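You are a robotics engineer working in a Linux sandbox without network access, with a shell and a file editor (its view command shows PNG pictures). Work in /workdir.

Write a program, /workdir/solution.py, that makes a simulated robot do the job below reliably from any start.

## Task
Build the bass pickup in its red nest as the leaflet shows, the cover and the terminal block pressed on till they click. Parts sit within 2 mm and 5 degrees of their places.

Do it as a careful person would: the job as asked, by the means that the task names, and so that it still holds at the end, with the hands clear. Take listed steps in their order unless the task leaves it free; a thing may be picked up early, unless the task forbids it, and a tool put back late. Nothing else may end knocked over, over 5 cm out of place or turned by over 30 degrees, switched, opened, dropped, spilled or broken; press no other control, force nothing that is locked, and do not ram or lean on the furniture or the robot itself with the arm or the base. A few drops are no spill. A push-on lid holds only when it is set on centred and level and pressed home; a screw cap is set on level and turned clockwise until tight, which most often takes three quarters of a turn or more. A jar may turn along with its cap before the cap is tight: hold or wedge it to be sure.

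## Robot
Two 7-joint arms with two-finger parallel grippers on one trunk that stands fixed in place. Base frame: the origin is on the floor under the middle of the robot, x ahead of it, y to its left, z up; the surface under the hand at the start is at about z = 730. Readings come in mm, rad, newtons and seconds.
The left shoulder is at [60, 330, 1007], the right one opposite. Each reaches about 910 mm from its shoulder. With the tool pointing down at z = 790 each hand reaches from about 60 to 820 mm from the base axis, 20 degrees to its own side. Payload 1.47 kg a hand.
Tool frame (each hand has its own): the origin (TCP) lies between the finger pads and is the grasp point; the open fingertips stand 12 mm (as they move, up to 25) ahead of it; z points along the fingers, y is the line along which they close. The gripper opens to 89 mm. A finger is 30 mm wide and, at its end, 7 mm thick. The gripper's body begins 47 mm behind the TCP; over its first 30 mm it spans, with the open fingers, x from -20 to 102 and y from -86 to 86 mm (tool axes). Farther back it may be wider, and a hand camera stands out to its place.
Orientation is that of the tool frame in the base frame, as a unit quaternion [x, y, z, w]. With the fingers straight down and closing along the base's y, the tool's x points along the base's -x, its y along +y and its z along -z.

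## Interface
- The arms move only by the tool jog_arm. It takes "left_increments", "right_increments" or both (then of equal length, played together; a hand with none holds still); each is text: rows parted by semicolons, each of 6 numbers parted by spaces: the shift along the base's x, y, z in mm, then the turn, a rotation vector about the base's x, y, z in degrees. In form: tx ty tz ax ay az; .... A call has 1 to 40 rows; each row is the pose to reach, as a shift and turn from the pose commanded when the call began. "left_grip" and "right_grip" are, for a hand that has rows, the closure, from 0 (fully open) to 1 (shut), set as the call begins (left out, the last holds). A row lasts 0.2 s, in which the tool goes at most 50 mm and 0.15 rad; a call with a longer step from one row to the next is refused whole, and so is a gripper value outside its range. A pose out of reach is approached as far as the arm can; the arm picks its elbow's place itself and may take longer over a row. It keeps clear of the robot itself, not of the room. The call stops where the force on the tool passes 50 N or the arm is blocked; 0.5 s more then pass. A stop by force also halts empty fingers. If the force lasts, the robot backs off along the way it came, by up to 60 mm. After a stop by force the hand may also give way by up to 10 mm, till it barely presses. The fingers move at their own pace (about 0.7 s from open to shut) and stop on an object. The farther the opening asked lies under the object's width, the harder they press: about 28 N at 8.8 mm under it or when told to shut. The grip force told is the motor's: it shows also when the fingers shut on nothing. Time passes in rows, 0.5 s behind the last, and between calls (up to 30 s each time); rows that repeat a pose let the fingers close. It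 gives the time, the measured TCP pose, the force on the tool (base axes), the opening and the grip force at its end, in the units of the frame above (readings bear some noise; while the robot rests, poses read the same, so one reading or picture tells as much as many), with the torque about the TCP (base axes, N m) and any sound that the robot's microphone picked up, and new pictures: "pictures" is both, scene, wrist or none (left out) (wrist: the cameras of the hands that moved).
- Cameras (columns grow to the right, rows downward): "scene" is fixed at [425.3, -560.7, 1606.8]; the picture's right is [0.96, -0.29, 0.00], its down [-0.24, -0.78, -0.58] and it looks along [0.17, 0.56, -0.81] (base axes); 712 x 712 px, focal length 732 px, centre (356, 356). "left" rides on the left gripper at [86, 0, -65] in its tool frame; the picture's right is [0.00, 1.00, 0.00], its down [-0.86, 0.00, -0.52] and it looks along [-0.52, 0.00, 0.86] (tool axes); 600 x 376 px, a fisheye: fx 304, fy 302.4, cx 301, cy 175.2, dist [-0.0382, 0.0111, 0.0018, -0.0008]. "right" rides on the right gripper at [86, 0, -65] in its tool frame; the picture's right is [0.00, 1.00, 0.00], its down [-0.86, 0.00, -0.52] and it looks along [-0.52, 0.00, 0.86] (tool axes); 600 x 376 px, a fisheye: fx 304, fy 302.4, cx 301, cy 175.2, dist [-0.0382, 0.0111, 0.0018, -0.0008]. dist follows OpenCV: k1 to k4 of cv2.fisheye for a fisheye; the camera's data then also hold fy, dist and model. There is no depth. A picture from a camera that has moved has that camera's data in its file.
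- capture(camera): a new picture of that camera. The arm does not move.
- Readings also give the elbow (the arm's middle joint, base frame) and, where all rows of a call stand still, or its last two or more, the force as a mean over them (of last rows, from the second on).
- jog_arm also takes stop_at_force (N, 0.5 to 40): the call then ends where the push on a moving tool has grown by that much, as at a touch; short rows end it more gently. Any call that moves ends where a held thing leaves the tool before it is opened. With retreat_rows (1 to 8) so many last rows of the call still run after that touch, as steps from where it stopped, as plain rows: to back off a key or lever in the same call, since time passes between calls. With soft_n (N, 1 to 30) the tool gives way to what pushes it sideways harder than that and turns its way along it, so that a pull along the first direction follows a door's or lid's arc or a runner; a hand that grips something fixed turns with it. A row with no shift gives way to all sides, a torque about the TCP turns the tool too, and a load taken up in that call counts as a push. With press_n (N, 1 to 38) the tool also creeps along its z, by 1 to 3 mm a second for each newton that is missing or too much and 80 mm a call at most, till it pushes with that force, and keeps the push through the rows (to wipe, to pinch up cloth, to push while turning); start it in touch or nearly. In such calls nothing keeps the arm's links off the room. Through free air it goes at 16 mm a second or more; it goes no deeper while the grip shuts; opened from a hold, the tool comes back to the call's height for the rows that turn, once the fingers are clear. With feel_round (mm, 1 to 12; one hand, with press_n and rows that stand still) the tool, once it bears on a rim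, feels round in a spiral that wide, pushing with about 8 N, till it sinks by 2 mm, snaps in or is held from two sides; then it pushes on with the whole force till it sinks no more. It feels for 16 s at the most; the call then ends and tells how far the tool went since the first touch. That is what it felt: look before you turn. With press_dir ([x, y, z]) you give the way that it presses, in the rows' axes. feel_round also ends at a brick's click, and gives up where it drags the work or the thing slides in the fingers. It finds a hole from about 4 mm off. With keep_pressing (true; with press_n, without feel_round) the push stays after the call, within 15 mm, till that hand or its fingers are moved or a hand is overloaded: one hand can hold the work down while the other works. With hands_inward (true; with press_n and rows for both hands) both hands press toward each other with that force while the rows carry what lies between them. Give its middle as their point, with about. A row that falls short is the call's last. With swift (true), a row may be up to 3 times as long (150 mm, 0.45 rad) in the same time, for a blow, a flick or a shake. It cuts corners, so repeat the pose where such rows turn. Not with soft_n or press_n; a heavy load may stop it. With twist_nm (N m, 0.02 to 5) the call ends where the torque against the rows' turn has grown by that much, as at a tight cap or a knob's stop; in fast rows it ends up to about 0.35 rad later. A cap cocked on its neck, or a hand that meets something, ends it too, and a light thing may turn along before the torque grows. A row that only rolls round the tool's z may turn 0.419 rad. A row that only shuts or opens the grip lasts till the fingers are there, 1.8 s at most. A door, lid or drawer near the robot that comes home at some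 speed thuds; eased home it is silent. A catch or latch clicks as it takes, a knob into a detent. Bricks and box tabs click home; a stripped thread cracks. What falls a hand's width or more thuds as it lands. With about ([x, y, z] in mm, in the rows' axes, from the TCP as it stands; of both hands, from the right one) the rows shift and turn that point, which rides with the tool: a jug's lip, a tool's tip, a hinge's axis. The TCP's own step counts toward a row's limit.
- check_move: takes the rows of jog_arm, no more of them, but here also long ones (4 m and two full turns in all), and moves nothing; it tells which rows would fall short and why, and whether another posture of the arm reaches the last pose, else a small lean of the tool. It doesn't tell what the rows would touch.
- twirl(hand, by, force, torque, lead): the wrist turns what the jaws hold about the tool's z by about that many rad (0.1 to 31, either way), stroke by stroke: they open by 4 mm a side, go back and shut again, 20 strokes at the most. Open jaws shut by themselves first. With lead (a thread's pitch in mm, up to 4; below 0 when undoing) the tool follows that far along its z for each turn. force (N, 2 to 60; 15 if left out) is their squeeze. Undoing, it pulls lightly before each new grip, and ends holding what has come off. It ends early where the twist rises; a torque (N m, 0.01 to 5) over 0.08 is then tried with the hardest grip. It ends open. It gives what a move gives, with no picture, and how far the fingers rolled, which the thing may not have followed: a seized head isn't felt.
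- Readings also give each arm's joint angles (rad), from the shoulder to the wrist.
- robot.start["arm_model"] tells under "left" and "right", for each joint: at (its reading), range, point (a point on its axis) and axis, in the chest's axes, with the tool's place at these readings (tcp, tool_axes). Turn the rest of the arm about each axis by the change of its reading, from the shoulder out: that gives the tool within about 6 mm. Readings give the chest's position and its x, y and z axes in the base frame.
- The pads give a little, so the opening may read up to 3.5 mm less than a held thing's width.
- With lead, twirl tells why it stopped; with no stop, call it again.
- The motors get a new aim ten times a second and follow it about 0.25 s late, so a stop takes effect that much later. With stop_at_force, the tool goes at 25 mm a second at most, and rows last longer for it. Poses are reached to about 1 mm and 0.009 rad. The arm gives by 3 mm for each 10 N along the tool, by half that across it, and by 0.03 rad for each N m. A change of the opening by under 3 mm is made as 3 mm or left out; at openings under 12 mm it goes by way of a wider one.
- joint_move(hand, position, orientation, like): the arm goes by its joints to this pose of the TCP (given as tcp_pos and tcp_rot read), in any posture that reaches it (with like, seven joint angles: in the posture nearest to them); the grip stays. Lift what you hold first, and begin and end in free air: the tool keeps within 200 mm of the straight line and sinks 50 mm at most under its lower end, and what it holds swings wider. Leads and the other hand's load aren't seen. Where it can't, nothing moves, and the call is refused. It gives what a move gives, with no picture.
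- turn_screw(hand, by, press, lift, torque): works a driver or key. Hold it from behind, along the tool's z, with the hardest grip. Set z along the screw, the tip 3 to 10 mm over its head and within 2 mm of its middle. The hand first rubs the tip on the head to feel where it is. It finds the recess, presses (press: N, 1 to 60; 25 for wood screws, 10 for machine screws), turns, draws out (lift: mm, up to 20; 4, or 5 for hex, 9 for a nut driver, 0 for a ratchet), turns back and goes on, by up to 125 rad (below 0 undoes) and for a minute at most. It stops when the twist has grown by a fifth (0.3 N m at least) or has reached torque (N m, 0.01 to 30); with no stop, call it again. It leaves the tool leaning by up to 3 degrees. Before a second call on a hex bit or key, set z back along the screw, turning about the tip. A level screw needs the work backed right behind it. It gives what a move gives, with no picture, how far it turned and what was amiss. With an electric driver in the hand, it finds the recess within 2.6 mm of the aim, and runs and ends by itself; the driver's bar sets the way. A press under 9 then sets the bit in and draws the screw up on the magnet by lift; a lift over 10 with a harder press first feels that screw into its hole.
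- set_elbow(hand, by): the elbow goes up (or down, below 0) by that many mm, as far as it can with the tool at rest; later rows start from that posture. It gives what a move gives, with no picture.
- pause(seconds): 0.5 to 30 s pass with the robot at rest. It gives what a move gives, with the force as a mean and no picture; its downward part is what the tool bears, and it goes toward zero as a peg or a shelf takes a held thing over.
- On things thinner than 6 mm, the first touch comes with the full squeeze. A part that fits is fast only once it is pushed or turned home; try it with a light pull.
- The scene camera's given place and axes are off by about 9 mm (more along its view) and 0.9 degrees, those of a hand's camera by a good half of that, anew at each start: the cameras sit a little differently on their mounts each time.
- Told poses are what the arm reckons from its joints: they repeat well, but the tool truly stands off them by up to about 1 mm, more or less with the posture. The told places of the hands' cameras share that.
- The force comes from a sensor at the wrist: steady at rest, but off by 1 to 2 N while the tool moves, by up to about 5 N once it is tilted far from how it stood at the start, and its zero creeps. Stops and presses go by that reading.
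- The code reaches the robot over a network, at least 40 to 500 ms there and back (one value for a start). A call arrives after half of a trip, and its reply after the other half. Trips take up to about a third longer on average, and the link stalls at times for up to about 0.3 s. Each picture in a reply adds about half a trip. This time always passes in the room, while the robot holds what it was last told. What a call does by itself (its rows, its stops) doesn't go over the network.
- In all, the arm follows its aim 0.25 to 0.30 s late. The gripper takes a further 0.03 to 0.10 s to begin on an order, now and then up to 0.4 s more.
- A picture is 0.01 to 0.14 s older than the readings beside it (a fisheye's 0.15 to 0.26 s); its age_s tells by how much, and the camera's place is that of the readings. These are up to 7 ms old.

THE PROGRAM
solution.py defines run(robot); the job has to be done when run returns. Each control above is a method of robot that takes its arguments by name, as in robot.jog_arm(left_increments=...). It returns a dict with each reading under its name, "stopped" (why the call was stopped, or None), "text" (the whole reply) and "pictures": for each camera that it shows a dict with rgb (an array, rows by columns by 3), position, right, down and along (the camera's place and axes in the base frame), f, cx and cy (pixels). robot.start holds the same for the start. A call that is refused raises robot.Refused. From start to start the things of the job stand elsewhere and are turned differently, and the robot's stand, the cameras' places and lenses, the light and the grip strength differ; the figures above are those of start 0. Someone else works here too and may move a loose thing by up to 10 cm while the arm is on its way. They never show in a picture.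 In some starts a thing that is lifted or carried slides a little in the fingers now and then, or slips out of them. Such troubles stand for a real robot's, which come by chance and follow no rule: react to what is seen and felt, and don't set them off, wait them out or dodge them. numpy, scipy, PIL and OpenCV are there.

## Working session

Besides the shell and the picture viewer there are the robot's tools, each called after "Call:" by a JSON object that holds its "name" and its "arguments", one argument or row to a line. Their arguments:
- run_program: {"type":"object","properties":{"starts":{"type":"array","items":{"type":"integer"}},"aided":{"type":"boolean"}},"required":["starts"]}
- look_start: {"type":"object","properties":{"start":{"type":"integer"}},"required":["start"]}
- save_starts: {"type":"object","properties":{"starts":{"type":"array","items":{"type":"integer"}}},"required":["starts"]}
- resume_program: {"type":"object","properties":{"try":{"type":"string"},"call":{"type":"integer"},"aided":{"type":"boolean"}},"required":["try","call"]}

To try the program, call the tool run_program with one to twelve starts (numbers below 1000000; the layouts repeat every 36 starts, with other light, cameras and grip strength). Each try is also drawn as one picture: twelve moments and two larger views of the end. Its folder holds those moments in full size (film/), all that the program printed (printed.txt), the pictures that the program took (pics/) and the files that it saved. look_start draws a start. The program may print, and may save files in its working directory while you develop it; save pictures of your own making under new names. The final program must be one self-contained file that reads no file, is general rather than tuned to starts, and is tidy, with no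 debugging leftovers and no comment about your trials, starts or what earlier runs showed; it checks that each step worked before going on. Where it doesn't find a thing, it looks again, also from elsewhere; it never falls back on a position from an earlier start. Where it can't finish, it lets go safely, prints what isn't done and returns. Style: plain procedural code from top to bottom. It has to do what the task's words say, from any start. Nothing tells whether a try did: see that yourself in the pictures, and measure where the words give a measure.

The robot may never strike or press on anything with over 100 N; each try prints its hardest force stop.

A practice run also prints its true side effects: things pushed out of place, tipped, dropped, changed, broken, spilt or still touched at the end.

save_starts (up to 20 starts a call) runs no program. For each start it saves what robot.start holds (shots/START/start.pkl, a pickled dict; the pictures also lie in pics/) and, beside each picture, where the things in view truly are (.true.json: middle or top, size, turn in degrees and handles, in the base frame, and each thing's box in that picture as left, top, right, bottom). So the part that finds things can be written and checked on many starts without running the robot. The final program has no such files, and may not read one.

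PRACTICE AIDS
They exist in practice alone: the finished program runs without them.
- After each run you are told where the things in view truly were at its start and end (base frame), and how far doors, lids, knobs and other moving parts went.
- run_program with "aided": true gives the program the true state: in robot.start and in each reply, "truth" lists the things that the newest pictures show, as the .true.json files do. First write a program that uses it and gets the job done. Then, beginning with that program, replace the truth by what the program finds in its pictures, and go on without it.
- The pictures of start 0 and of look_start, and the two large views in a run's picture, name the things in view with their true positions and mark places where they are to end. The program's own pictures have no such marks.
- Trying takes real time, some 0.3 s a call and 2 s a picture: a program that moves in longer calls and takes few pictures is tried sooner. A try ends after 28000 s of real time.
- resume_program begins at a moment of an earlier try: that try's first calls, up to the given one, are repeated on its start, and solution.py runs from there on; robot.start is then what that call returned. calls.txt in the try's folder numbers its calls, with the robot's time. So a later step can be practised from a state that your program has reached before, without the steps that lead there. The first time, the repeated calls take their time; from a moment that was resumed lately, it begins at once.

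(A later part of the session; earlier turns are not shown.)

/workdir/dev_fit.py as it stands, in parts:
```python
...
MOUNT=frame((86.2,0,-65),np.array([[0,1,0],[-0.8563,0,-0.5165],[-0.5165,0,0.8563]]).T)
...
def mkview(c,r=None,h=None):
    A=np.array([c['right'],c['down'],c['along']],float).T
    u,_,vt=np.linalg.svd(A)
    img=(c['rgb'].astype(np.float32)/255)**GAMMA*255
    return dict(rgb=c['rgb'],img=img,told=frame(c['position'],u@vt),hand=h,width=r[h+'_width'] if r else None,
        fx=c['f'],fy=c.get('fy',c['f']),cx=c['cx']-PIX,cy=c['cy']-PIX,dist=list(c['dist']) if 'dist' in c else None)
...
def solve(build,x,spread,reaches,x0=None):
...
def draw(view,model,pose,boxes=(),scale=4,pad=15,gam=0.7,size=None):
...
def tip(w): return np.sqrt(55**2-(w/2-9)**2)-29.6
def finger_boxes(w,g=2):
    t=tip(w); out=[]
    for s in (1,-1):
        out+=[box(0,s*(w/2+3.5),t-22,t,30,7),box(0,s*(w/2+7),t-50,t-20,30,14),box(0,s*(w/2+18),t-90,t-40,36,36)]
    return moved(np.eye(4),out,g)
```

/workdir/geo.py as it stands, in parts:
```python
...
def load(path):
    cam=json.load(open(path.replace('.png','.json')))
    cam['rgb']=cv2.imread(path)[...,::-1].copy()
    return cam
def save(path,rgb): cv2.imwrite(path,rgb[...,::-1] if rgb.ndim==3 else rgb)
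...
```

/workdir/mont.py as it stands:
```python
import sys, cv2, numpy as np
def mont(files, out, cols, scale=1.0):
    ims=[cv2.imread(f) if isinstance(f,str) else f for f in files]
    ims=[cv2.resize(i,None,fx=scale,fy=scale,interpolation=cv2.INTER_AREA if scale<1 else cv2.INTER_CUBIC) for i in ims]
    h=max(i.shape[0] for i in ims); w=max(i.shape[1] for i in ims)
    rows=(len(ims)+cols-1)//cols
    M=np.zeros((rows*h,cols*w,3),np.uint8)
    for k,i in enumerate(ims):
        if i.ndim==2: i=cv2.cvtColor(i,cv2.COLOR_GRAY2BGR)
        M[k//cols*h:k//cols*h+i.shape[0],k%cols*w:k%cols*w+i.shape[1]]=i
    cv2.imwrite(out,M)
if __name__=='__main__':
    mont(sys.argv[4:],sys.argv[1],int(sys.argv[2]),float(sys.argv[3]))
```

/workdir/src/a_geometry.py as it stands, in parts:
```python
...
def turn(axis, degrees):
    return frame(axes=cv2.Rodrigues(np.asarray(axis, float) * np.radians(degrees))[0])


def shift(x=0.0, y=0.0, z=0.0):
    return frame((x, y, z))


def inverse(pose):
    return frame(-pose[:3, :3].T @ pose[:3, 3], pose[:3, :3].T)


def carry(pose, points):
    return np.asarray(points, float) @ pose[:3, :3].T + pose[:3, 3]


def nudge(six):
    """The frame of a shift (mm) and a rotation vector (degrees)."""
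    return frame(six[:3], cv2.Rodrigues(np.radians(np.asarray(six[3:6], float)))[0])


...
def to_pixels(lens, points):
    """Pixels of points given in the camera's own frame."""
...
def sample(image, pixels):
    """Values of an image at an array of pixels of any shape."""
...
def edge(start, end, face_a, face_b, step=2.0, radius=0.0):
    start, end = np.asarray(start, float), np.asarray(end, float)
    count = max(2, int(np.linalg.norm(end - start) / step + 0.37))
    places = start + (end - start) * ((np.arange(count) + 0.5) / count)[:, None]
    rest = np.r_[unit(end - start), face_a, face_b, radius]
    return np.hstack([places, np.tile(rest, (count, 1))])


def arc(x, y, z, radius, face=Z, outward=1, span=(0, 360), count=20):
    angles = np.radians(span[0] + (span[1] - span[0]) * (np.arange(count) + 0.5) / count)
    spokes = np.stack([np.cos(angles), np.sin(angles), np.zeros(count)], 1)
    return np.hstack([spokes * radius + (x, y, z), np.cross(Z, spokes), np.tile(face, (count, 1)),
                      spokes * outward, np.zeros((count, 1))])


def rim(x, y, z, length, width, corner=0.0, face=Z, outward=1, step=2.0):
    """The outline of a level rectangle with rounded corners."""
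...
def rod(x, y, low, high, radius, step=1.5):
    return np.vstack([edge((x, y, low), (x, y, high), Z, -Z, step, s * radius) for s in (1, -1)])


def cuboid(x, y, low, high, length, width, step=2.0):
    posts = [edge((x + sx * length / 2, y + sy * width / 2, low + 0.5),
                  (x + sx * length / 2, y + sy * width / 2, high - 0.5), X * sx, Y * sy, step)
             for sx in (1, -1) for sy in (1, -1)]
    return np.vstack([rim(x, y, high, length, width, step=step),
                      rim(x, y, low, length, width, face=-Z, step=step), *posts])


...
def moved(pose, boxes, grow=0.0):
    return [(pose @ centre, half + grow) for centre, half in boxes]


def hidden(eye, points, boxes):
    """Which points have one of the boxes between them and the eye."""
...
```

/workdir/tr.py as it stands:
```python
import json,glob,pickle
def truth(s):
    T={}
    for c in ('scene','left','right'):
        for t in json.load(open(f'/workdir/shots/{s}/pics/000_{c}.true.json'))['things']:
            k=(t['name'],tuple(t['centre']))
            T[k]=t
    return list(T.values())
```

View /workdir/v/a.png

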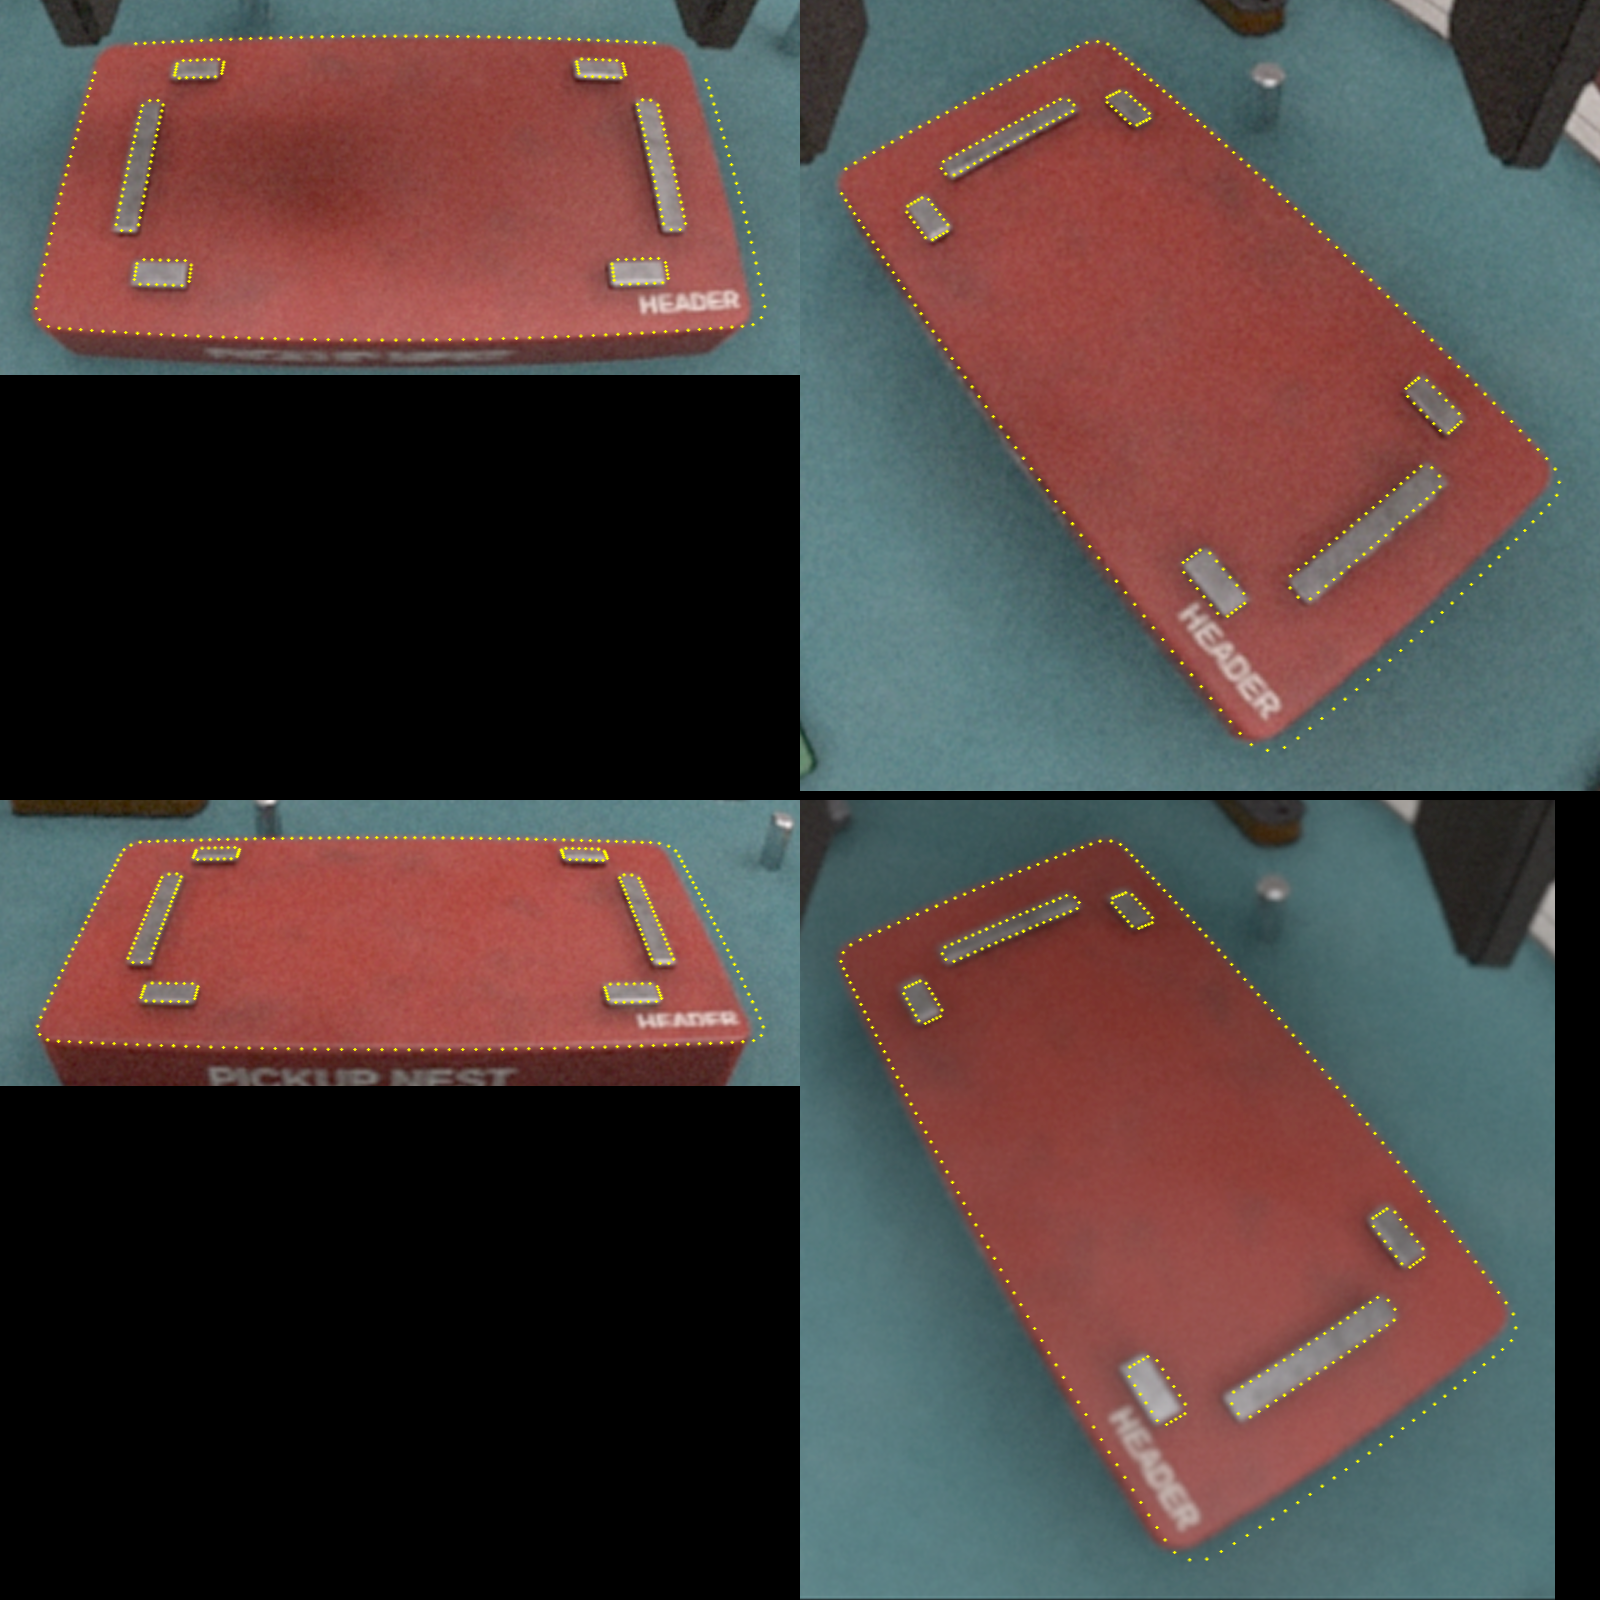

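```bash
cd /workdir; cat > g1.py <<'E'
from dev_fit import *
import dev_fit,sys
from mont import mont
dev_fit.GAMMA=float(sys.argv[1]) if len(sys.argv)>1 else 1
dev_fit.PIX=float(sys.argv[2]) if len(sys.argv)>2 else 0
L=pickle.load(open('/workdir/runs/005_start10/log.pkl','rb'))
V=[mkview(r['pictures'][h],r,h) for r in L[1:] for h in r['pictures'] if h!='scene']
def nest(g):
    Ln,Wn,cr,gh,ex,el,ew,sx,sy,sl,sw,off=g
    m=[rim(-off,0,0,Ln,Wn,cr,step=3)]
    for s in (1,-1):
        m.append(rim(s*ex,0,gh,ew,el))
        for t in (1,-1): m.append(rim(s*sx,t*sy,gh,sl,sw))
    return np.vstack(m)
g0=[176,90,6,4,67,40,6,56,31,14,6,2]
def build(x):
    T=shift(*x[12:15])@turn(Z,-90)@nudge([0,0,0,*x[15:18]]); m=nest(x[18:30]); out=[]
    for i in list(range(8))+[31,32,33,34]:
        v=V[i]; C=v['told']@nudge(x[:6] if v['hand']=='right' else x[6:12])
        out.append((v,m,inverse(C)@T,moved(inverse(C)@v['told']@inverse(MOUNT),finger_boxes(v['width']))))
    return out
x=np.r_[np.zeros(12),650,-25,760,0,0,0,g0]
sp=np.r_[[5,5,5,.6,.6,.6]*2,5,5,5,.02,.02,.02,np.zeros(12)]
x,e=solve(build,x,sp,[14,12,10,8,6,4,3,2])
sp[18:]=2
x0=x.copy(); x0[:12]=0
x,e=solve(build,x,sp,[4,3,2,2,1.5,1.5],x0); print(x[:6],x[6:12],x[12:18],x[18:],np.array(e),sep='\n')
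np.save('cal10.npy',x)
B=build(x)
for b in B:
    v,m,T,bx=b; C=inverse(T)
    y,e=solve(lambda y:[(v,m,T@nudge(y),bx)],np.zeros(6),[3,3,3,0,0,1],[3,2,1.5,1.5]); print(y,np.array(e))
E
python3 g1.py 2.2 | head -5; python3 g1.py 1 0.5 | head -5;  python3 g1.py
```

```text
[ 0.165  1.134 -1.12   0.36   0.264 -0.08 ]
[-0.161  4.969 -0.857  0.532 -0.162  0.364]
[652.738 -26.418 761.603  -0.009  -0.001   0.004]
[175.374  89.121   6.378   3.717  66.857  39.294   5.745  55.491  30.715  13.009   5.846   1.911]
[0.189 0.665 0.202 0.184 0.525 0.423 0.277 0.184 0.138 0.361 0.769 0.351]
[ 0.216  0.889 -1.61   0.417  0.141 -0.087]
[ 1.535  5.064 -1.969  0.666 -0.591  0.302]
[652.741 -26.396 761.459  -0.009   0.003   0.007]
[176.668  89.992   6.49    3.721  67.085  39.929   6.141  55.759  30.857  13.671   6.408   1.874]
[0.269 0.582 0.192 0.281 0.488 0.479 0.27  0.253 0.187 0.298 0.353 0.376]
[ 0.254  0.911 -1.63   0.328  0.227 -0.088]
[ 1.579  5.092 -1.989  0.577 -0.507  0.303]
[652.741 -26.396 761.448  -0.009   0.003   0.007]
[176.689  90.003   6.489   3.724  67.094  39.937   6.144  55.769  30.861  13.675   6.407   1.87 ]
[0.271 0.586 0.191 0.284 0.489 0.477 0.27  0.258 0.199 0.295 0.351 0.383]
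[ 0.357  0.354 -0.71   0.     0.    -0.084] [0.15]
[-0.697 -0.315  0.124  0.     0.     0.049] [0.171]
[-0.137  0.1   -0.126  0.     0.    -0.004] [0.156]
[ 0.117  0.055 -0.257  0.     0.     0.047] [0.214]
[0.253 0.395 0.093 0.    0.    0.01 ] [0.22]
[-0.073  0.292  0.336  0.     0.     0.03 ] [0.162]
[-0.015 -0.064  0.261  0.     0.     0.129] [0.229]
[-0.003  0.395 -0.232  0.     0.    -0.079] [0.204]
[-0.12  -0.285  0.467  0.     0.     0.113] [0.177]
[ 1.204 -0.618  1.512  0.     0.    -0.064] [0.228]
[ 1.673 -0.881  1.44   0.     0.    -0.022] [0.278]
[-0.117 -0.735  1.151  0.     0.     0.01 ] [0.252]
```

```bash
cd /workdir; cat > g2.py <<'E'
from dev_fit import *
import dev_fit,sys
from mont import mont
dev_fit.GAMMA=float(sys.argv[1]) if len(sys.argv)>1 else 1
L=pickle.load(open('/workdir/runs/005_start10/log.pkl','rb'))
V=[mkview(r['pictures'][h],r,h) for r in L[1:] for h in r['pictures'] if h!='scene']
c=np.load('cal10.npy'); CAL={'right':c[:6],'left':c[6:12]}
ims=[]
def measure(name,idx,T0,mf,g0,gs,show,reach=(6,5,4,3)):
    n=len(idx); G=len(g0)
    def build(x):
        T=T0@nudge(x[:6]); m=mf(*x[6:6+G]); out=[]
        for k,i in enumerate(idx):
            v=V[i]; C=v['told']@nudge(CAL[v['hand']])@nudge(x[6+G+6*k:12+G+6*k])
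            out.append((v,m,inverse(C)@T,moved(inverse(C)@v['told']@inverse(MOUNT),finger_boxes(v['width']))))
        return out
    x=np.r_[np.zeros(6),g0,np.zeros(6*n)]
    sp=np.r_[3,3,3,.01,.01,3,np.zeros(G),np.zeros(6*n)]
    x,e=solve(build,x,sp,reach)
    sp[6:6+G]=gs; sp[6+G:]=np.tile([.06,.06,.06,.02,.02,.02],n)
    x,e=solve(build,x,sp,[3,2.5,2,2,1.5,1.5])
    print(name,(T0@nudge(x[:6]))[:3,3],'\n  ',dict(zip(mf.__code__.co_varnames,[round(float(a),2) for a in x[6:6+G]])),np.array(e))
    B=build(x)
    for k in show: ims.append(draw(*B[k],size=480))
def plate(Ln,Wn,th,px,pl,mw,sy,sw,dep,pinx,piny,pinr,pinz,hx,hl,hw,hz,pc):
    m=[rim(0,0,0,Ln,Wn,3),rim(0,0,-th,Ln,Wn,3,face=-Z),rim(px,0,0,pl,mw,outward=-1)]
    fl=rim(px,0,-dep,pl,mw,face=-Z,outward=-1); m.append(fl)
    for s in (1,-1):
        m.append(rim(px,s*sy,0,pl,sw,outward=-1))
        for t in (1,-1): m.append(rod(pc+t*pinx,s*piny,1,12,pinr)); m.append(arc(pc+t*pinx,s*piny,pinz,pinr*.8,count=8))
    m.append(cuboid(hx,0,0,hz,hl,hw,1.5))
    return np.vstack(m)
measure('plate',range(8,14),shift(512,1,745)@turn(Z,-97),plate,[126,54,5,-9,63,13,21,7,2,43,12.5,1.5,15,56,5,15,8,-9],1,(1,3,5))
def cover(Ln,Wn,h,hx,hy,hr,off):
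    m=[rim(0,0,0,Ln,Wn,3),rim(0,0,-h,Ln,Wn,3,face=-Z)]
    for s in (1,-1):
        for k in range(4): m.append(arc(off+(k-1.5)*hx,s*hy,0,hr,outward=-1))
    return np.vstack(m)
measure('cover',range(14,19),shift(496,-217,759)@turn(Z,16),cover,[101,52,19,19,12.5,5.3,0],1,(2,4))
def bob(Ln,Wn,h,cr,hx,hr,px,pr,fl):
    m=[rim(0,0,0,Ln,Wn,cr),rim(0,0,-h,Ln,Wn,cr,face=-Z)]
    for k in range(4): m.append(arc((k-1.5)*hx,0,0,hr,outward=-1))
    for s in (1,-1): m.append(arc(s*px,0,0,pr,outward=-1,count=10))
    return np.vstack(m)
measure('cream',range(38,41),shift(779,258,753)@turn(Z,-120),bob,[95,22,13,9,19,5,43,2,1.5],1,(0,2))
measure('black',range(35,38),shift(764,98,753)@turn(Z,-97),bob,[95,22,13,9,19,5,43,2,1.5],1,(1,))
def blk(a,b,c): return cuboid(0,0,-c/2,c/2,a,b,1.5)
measure('block',range(19,23),shift(666,-190,746)@turn(Z,2),blk,[15,22,12],1,(1,2))
measure('magnet',range(41,45),shift(627,165,751)@turn(Z,90),blk,[62,12,6],1,(1,))
def rack(a,b,h,hx,hr):
    return np.vstack([rim(0,0,0,a,b),rim(0,0,-h,a,b,face=-Z)]+[arc((k-1.5)*hx,0,0,hr,outward=-1) for k in range(4)])
measure('rack',[23,24],shift(639,-268,748)@turn(Z,90),rack,[150,22,8,42,5],1,(0,),(14,10,8,6,5,4,3))
mont(ims,'v/a.png',4,1)
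E
python3 g2.py 2.2; python3 g2.py
```

```text
plate [509.979   1.516 745.609] 
   {'Ln': 126.53, 'Wn': 54.18, 'th': 5.07, 'px': -9.99, 'pl': 63.24, 'mw': 13.14, 'sy': 20.15, 'sw': 6.42, 'dep': 2.88, 'pinx': 42.76, 'piny': 11.7, 'pinr': 1.81, 'pinz': 14.09, 'hx': 54.48, 'hl': 4.69, 'hw': 14.65, 'hz': 6.83, 'pc': -10.03} [0.259 0.243 0.362 0.402 0.245 0.198]
cover [ 494.479 -216.866  759.445] 
   {'Ln': 101.76, 'Wn': 52.21, 'h': 19.73, 'hx': 19.17, 'hy': 11.7, 'hr': 5.56, 'off': -0.07} [0.718 0.184 0.291 0.23  0.145]
cream [777.642 257.811 755.246] 
   {'Ln': 94.91, 'Wn': 22.2, 'h': 12.6, 'cr': 9.1, 'hx': 18.99, 'hr': 4.84, 'px': 42.49, 'pr': 1.95, 'fl': 1.5} [0.142 0.134 0.141]
black [762.064  97.757 755.493] 
   {'Ln': 94.84, 'Wn': 22.15, 'h': 13.11, 'cr': 9.01, 'hx': 19.04, 'hr': 5.02, 'px': 43.01, 'pr': 2.04, 'fl': 1.5} [0.784 0.1   1.014]
block [ 665.021 -189.821  745.958] 
   {'a': 14.63, 'b': 21.47, 'c': 12.07} [0.235 0.476 0.156 0.156]
magnet [626.446 164.916 754.212] 
   {'a': 61.35, 'b': 11.29, 'c': 6.91} [0.251 0.925 0.112 0.398]
rack [ 637.393 -264.376  748.314] 
   {'a': 150.04, 'b': 19.75, 'h': 7.92, 'hx': 42.18, 'hr': 5.33} [0.075 0.071]
plate [509.999   1.492 745.424] 
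   {'Ln': 126.64, 'Wn': 54.26, 'th': 4.59, 'px': -10.01, 'pl': 63.17, 'mw': 13.03, 'sy': 20.16, 'sw': 6.31, 'dep': 2.53, 'pinx': 42.78, 'piny': 11.68, 'pinr': 1.69, 'pinz': 14.42, 'hx': 54.49, 'hl': 4.99, 'hw': 14.8, 'hz': 6.84, 'pc': -10.06} [0.235 0.238 0.292 0.309 0.241 0.23 ]
cover [ 494.441 -216.859  759.324] 
   {'Ln': 101.54, 'Wn': 52.26, 'h': 19.05, 'hx': 19.19, 'hy': 11.68, 'hr': 5.35, 'off': -0.02} [0.522 0.205 0.334 0.225 0.202]
cream [777.637 257.834 755.248] 
   {'Ln': 95.36, 'Wn': 22.87, 'h': 12.39, 'cr': 9.32, 'hx': 19.02, 'hr': 4.35, 'px': 42.5, 'pr': 1.62, 'fl': 1.5} [0.181 0.183 0.23 ]
black [762.354  97.696 755.384] 
   {'Ln': 94.61, 'Wn': 21.43, 'h': 13.12, 'cr': 8.96, 'hx': 19.07, 'hr': 4.57, 'px': 42.68, 'pr': 1.74, 'fl': 1.5} [0.544 0.213 0.991]
block [ 665.076 -189.663  746.259] 
   {'a': 15.04, 'b': 21.72, 'c': 11.58} [0.216 0.274 0.125 0.131]
magnet [626.394 164.543 753.701] 
   {'a': 61.78, 'b': 11.58, 'c': 6.3} [0.377 0.442 0.158 0.661]
rack [ 637.385 -264.372  748.399] 
   {'a': 150.32, 'b': 20.1, 'h': 6.8, 'hx': 42.17, 'hr': 5.05} [0.067 0.076]
```

View /workdir/v/a.png

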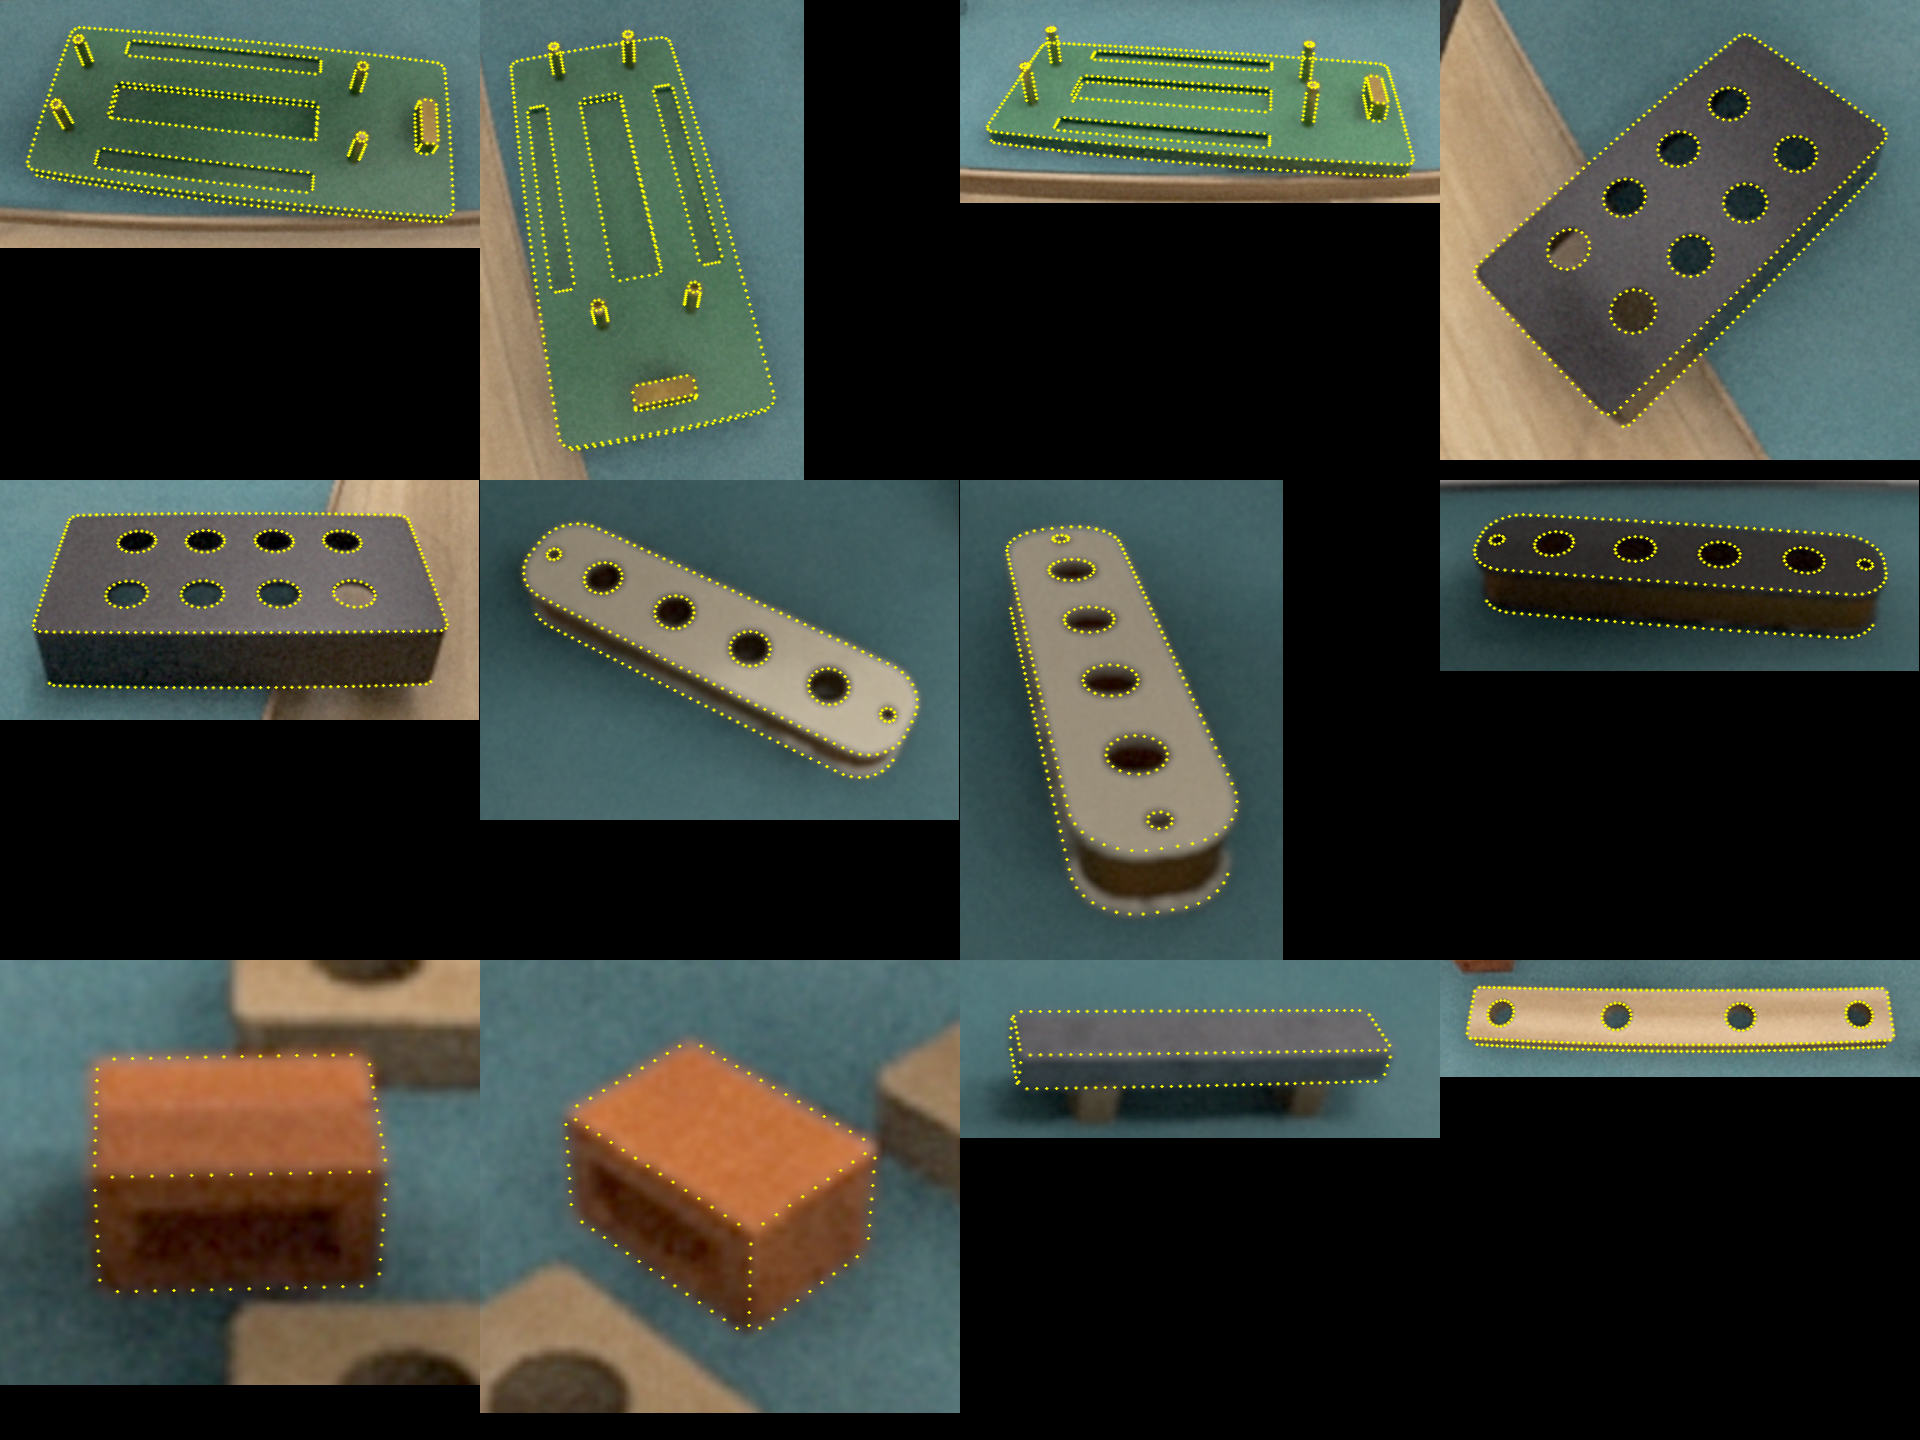

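```bash
cd /workdir; cat > g3.py <<'E'
from dev_fit import *
import dev_fit,sys
from mont import mont
dev_fit.GAMMA=2.2
L=pickle.load(open('/workdir/runs/005_start10/log.pkl','rb'))
V=[mkview(r['pictures'][h],r,h) for r in L[1:] for h in r['pictures'] if h!='scene']
c=np.load('cal10.npy'); CAL={'right':c[:6],'left':c[6:12]}
def fing(w,xn,xf,yo,yi,dz,ys,zs,xs,pz):
    t=tip(w)+dz; m=[]
    for s in (1,-1):
        m+=[edge((xn,s*(w/2+yo),t-16),(xn,s*(w/2+yo),t-1.5),X,X,1),
            edge((xn,s*(w/2+yi+.7),t),(xn,s*(w/2+yo-.7),t),X,X,.5),
            edge((xs,s*(w/2+ys),t-zs-14),(xs,s*(w/2+ys),t-zs-1.5),X,X,1),
            edge((xs,s*(w/2+yo+2),t-zs),(xs,s*(w/2+ys-1),t-zs),X,X,.7),
            edge((-xf+3,s*(w/2),t-pz),(xn-3,s*(w/2),t-pz),X,X,1.5),
            edge((-xf,s*(w/2),t-20),(-xf,s*(w/2),t-4),X,X,1.5)]
    return np.vstack(m)
ims=[]
for i in (25,27,30,45):
    v=V[i]; T=inverse(nudge(CAL[v['hand']]))@inverse(MOUNT)
    m=fing(v['width'],15,15,7,1.5,0,13,20,12,1)
    m=m[m[:,1]>0] if i!=30 else m
    ims.append(draw(v,m,T,size=480,gam=.4,pad=25))
mont(ims,'v/a.png',4,1)
E
python3 g3.py
```

```text
(no output)
```

View /workdir/v/a.png

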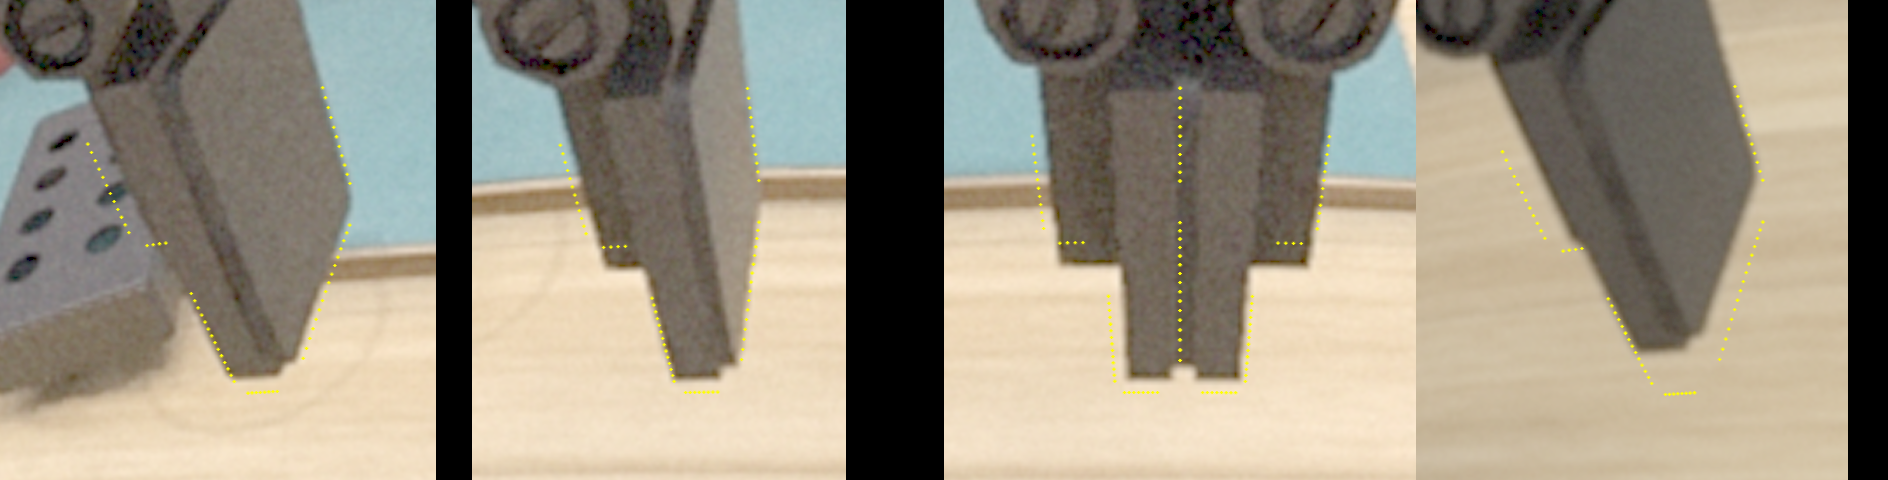

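```bash
cd /workdir; cat > g3.py <<'E'
from dev_fit import *
import dev_fit,sys
from mont import mont
dev_fit.GAMMA=2.2
L=pickle.load(open('/workdir/runs/005_start10/log.pkl','rb'))
V=[mkview(r['pictures'][h],r,h) for r in L[1:] for h in r['pictures'] if h!='scene']
def fing(w,yo,xt,pz,xf,yp,ys,zs,xs,xn):
    t=tip(w); m=[]
    for s in (1,-1):
        m+=[edge((xn,s*(w/2+yo),t-15),(xn,s*(w/2+yo),t-4),X,X,1),
            edge((xt,s*(w/2+2.5),t),(xt,s*(w/2+5.2),t),X,X,.4)]
        if w<45:
            m+=[edge((xs,s*(w/2+ys),t-zs-14),(xs,s*(w/2+ys),t-zs-1.5),X,X,1),
            edge((xs,s*(w/2+8.5),t-zs),(xs,s*(w/2+11),t-zs),X,X,.5)]
        if w>15:
            m+=[edge((-10,s*(w/2+yp),t-pz),(10,s*(w/2+yp),t-pz),X,X,1.5),
            edge((-xf,s*(w/2+yp),t-20),(-xf,s*(w/2+yp),t-6),X,X,1.5)]
    return np.vstack(m)
def nest():
    m=[rim(-2,0,0,176,90,6,step=3)]
    for s in (1,-1):
        m.append(rim(s*67,0,3.7,6,40))
        for t in (1,-1): m.append(rim(s*55.7,t*30.8,3.7,13.5,6))
    return np.vstack(m)
NM=nest()
NV=list(range(8))+[31,32,33,34]; FV=list(range(25,31))+list(range(45,51))+[1,9,14,32,41]
def build(x):
    out=[]
    for k,i in enumerate(NV):
        v=V[i]; rt=v['hand']=='right'; C=v['told']@nudge(x[:6] if rt else x[6:12])@nudge(x[27+6*k:33+6*k])
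        T=shift(*(x[12:15] if rt else x[15:18]))@turn(Z,-90)
        out.append((v,NM,inverse(C)@T,moved(inverse(C)@v['told']@inverse(MOUNT),finger_boxes(v['width']))))
    for i in FV:
        v=V[i]; rt=v['hand']=='right'
        out.append((v,fing(v['width'],*x[18:27]),inverse(MOUNT@nudge(x[:6] if rt else x[6:12])),[]))
    return out
x=np.r_[0.2,1,-1.5,.35,.2,-.1,0,3,-1,.5,0,.2,652.7,-26.4,761.5,652.7,-26.4,761.5,6.3,13.5,1,14,0,12.3,17,11,15,np.zeros(72)]
sp=np.r_[[5,5,5,.6,.6,.6]*2,[5]*6,np.zeros(9),np.zeros(72)]
x,e=solve(build,x,sp,[8,6,5,4,3])
sp[18:26]=1; sp[22]=.01; sp[27:]=np.tile([.03,.03,.03,.008,.008,.008],12)
x,e=solve(build,x,sp,[3,3,2,2,1.5,1.5]); print(x[:6],x[6:12],x[12:18],x[18:27],np.array(e),sep='\n')
print(x[27:].reshape(-1,6))
B=build(x); ims=[]
for k in (12,14,17,18):
    v,m,T,_=B[k]
    ims.append(draw(v,m[m[:,1]>0] if k!=17 else m,T,size=400,gam=.4,pad=12))
mont(ims,'v/a.png',4,1)
E
python3 g3.py
```

```text
[ 1.009  1.357 -1.01   0.51   0.025 -0.147]
[ 0.842  2.288  0.464  0.547 -0.263  0.333]
[653.025 -26.586 760.648 651.351 -27.343 759.033]
[ 7.623 13.509  1.801 14.749 -0.    12.481 16.384 12.117 15.   ]
[0.377 0.52  0.319 0.245 0.336 0.377 0.387 0.211 0.642 0.302 0.312 0.287 0.147 0.135 0.202 0.317 1.166 0.098 0.196 0.14  0.224 0.249 1.117 0.105 0.196 0.194 0.238 0.374 0.215]
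[[ 0.01   0.007 -0.001 -0.003  0.003 -0.   ]
 [-0.014  0.02  -0.003 -0.005 -0.004  0.   ]
 [-0.013  0.003 -0.002 -0.001 -0.003 -0.   ]
 [-0.003  0.006 -0.004 -0.002 -0.001 -0.   ]
 [ 0.012 -0.006  0.002  0.001  0.003  0.   ]
 [-0.007 -0.021  0.002  0.005 -0.001  0.   ]
 [ 0.006 -0.004 -0.001  0.001  0.001  0.   ]
 [ 0.002 -0.01   0.002  0.002  0.001  0.   ]
 [-0.005  0.004 -0.002 -0.002 -0.002  0.   ]
 [ 0.005 -0.     0.001 -0.     0.001 -0.   ]
 [ 0.003 -0.006  0.     0.002  0.001  0.   ]
 [-0.001 -0.005 -0.003  0.001 -0.     0.   ]]
```

View /workdir/v/a.png

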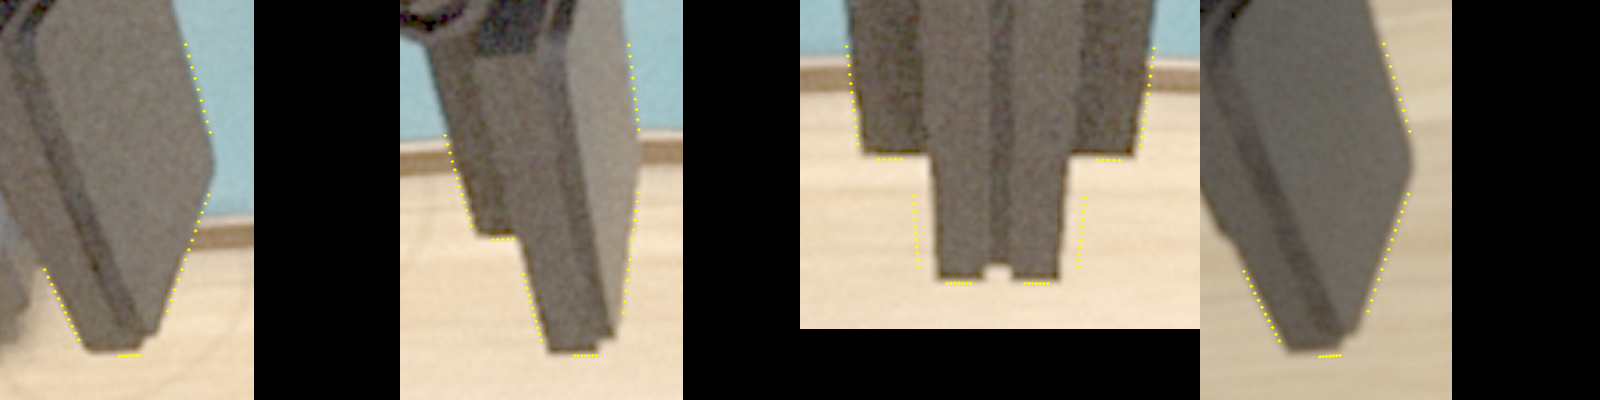

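```bash
cd /workdir; cat > cs.py <<'E'
from dev_fit import *
from tr import truth
import collections, os
rows=collections.defaultdict(list)
for s in sorted(int(a) for a in os.listdir('shots')):
    d=pickle.load(open(f'shots/{s}/start.pkl','rb')); T=truth(s)
    mg=[t for t in T if t['name']=='bar magnet'][0]['centre']; N=np.array([mg[0]+25,mg[1]-190,762.])
    for h in ('left','right'):
        v=mkview(d['pictures'][h],d,h); Ci=inverse(v['told']); fb=moved(inverse(MOUNT),finger_boxes(89,6))
        def col(P,mn=1):
            p=carry(Ci,np.array(P,float)); uv=to_pixels(v,p)
            ok=~hidden(np.zeros(3),p,fb)&(uv[:,0]>30)&(uv[:,0]<570)&(uv[:,1]>5)&(uv[:,1]<370)
            if ok.sum()<mn: return None
            return np.median(sample(v['img'],uv[ok]),0)
        g=np.array([(x,y,-22) for x in range(-150,140,10) for y in range(-380,380,10)]); mat=col(N+g,50)
        g=np.array([(x,y,-32) for x in range(-300,-190,10) for y in range(-380,380,10)]); wood=col(N+g,50)
        out={'mat':mat,'wood':wood,'nest':col(N+np.array([(x,y,0) for x in range(-20,21,5) for y in range(-40,41,5)]),20),
          'rack':col(N+np.array([(-12,-240+y,-14) for y in range(-10,11,2)]),3),
          'leaf':col(N+np.array([(205,y,50) for y in range(-190,191,5)]),10)}
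        for t in T:
            F=shift(*t['centre'])@turn(Z,t['yaw']); n=t['name']
            if n in('pole piece','maple spacer','bar magnet'): continue
            z={'pickup baseplate':-5,'pickup cover':9,'terminal block':6}.get(n,6)
            out[n]=col(carry(F,[(x*t['size'][0],y*t['size'][1],z) for x in np.linspace(-.35,.35,9) for y in np.linspace(-.3,.3,5)]),30)
        for k,c in out.items():
            if c is not None and mat is not None and wood is not None: rows[k].append(np.r_[c,mat,wood])
for k,a in rows.items():
    a=np.array(a); l=np.log(a+8)
    f=lambda c:np.stack([c[:,0]-c[:,1],c[:,2]-c[:,1]],1)
    q=lambda x:'%5.2f %5.2f %5.2f'%tuple(np.percentile(x,[0,50,100]))
    ch=f(l[:,:3]); rel=ch-(f(l[:,3:6])+f(l[:,6:9]))/2
    print('%-18s'%k,len(a),'rgb',np.median(a[:,:3],0).astype(int),'| rg',q(ch[:,0]),'| bg',q(ch[:,1]),'| rel rg',q(rel[:,0]),'| bg',q(rel[:,1]),'| lum/mat',q(a[:,:3].mean(1)/a[:,3:6].mean(1)))
a=np.array(rows['mat']); print(np.percentile(a[:,1],[0,10,50,90,100]),np.percentile(a[:,6],[0,10,50,90,100]))
E
python3 cs.py; python3 - <<'E'
from mont import mont
import cv2
mont([cv2.imread(f'/workdir/shots/{s}/pics/000_{h}.png')[::-1,::-1].copy() for s,h in ((2,'left'),(7,'right'),(8,'right'),(18,'right'),(21,'right'),(22,'right'),(15,'left'),(28,'right'),(32,'left'))],'/workdir/v/a.png',3,1)
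E
```

```text
mat                79 rgb [ 66 103 102] | rg -0.50 -0.41 -0.31 | bg -0.10 -0.01  0.10 | rel rg -0.30 -0.29 -0.25 | bg  0.15  0.17  0.19 | lum/mat  1.00  1.00  1.00
wood               79 rgb [195 161 112] | rg  0.05  0.16  0.27 | bg -0.46 -0.34 -0.20 | rel rg  0.25  0.29  0.30 | bg -0.19 -0.17 -0.15 | lum/mat  1.47  1.71  2.02
rack               78 rgb [179 150 109] | rg -0.40  0.16  0.30 | bg -0.47 -0.32  0.01 | rel rg -0.29  0.29  0.36 | bg -0.24 -0.15  0.17 | lum/mat  0.65  1.61  1.89
leaf               77 rgb [182 171 160] | rg -0.06  0.04  0.65 | bg -0.14 -0.07  0.04 | rel rg  0.14  0.16  0.75 | bg  0.08  0.11  0.13 | lum/mat  0.54  1.89  2.05
pickup baseplate   71 rgb [ 60 100  70] | rg -0.61 -0.49 -0.25 | bg -0.48 -0.35 -0.18 | rel rg -0.49 -0.36 -0.13 | bg -0.25 -0.18 -0.05 | lum/mat  0.62  0.83  1.36
black coil bobbin  50 rgb [37 37 36] | rg -0.31  0.00  0.26 | bg -0.39 -0.02  0.09 | rel rg -0.17  0.14  0.37 | bg -0.22  0.14  0.18 | lum/mat  0.24  0.38  1.15
cream coil bobbin  44 rgb [151 142 118] | rg -0.41  0.06  0.36 | bg -0.53 -0.16  0.00 | rel rg -0.28  0.18  0.42 | bg -0.33 -0.01  0.15 | lum/mat  0.38  1.57  1.94
pickup cover       69 rgb [60 57 57] | rg -0.10  0.03  0.12 | bg -0.10 -0.02  0.08 | rel rg  0.08  0.14  0.21 | bg  0.13  0.16  0.19 | lum/mat  0.38  0.64  1.18
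terminal block     69 rgb [198 113  66] | rg -0.45  0.54  0.72 | bg -0.80 -0.53  0.04 | rel rg -0.32  0.66  0.77 | bg -0.59 -0.35  0.18 | lum/mat  0.65  1.35  1.64
nest               63 rgb [155  53  44] | rg  0.85  0.96  1.11 | bg -0.22 -0.13 -0.00 | rel rg  0.99  1.09  1.16 | bg  0.01  0.03  0.06 | lum/mat  0.86  0.93  1.09
[ 76.196  89.677 103.987 120.006 154.108] [138.287 167.55  195.856 228.176 254.184]
```

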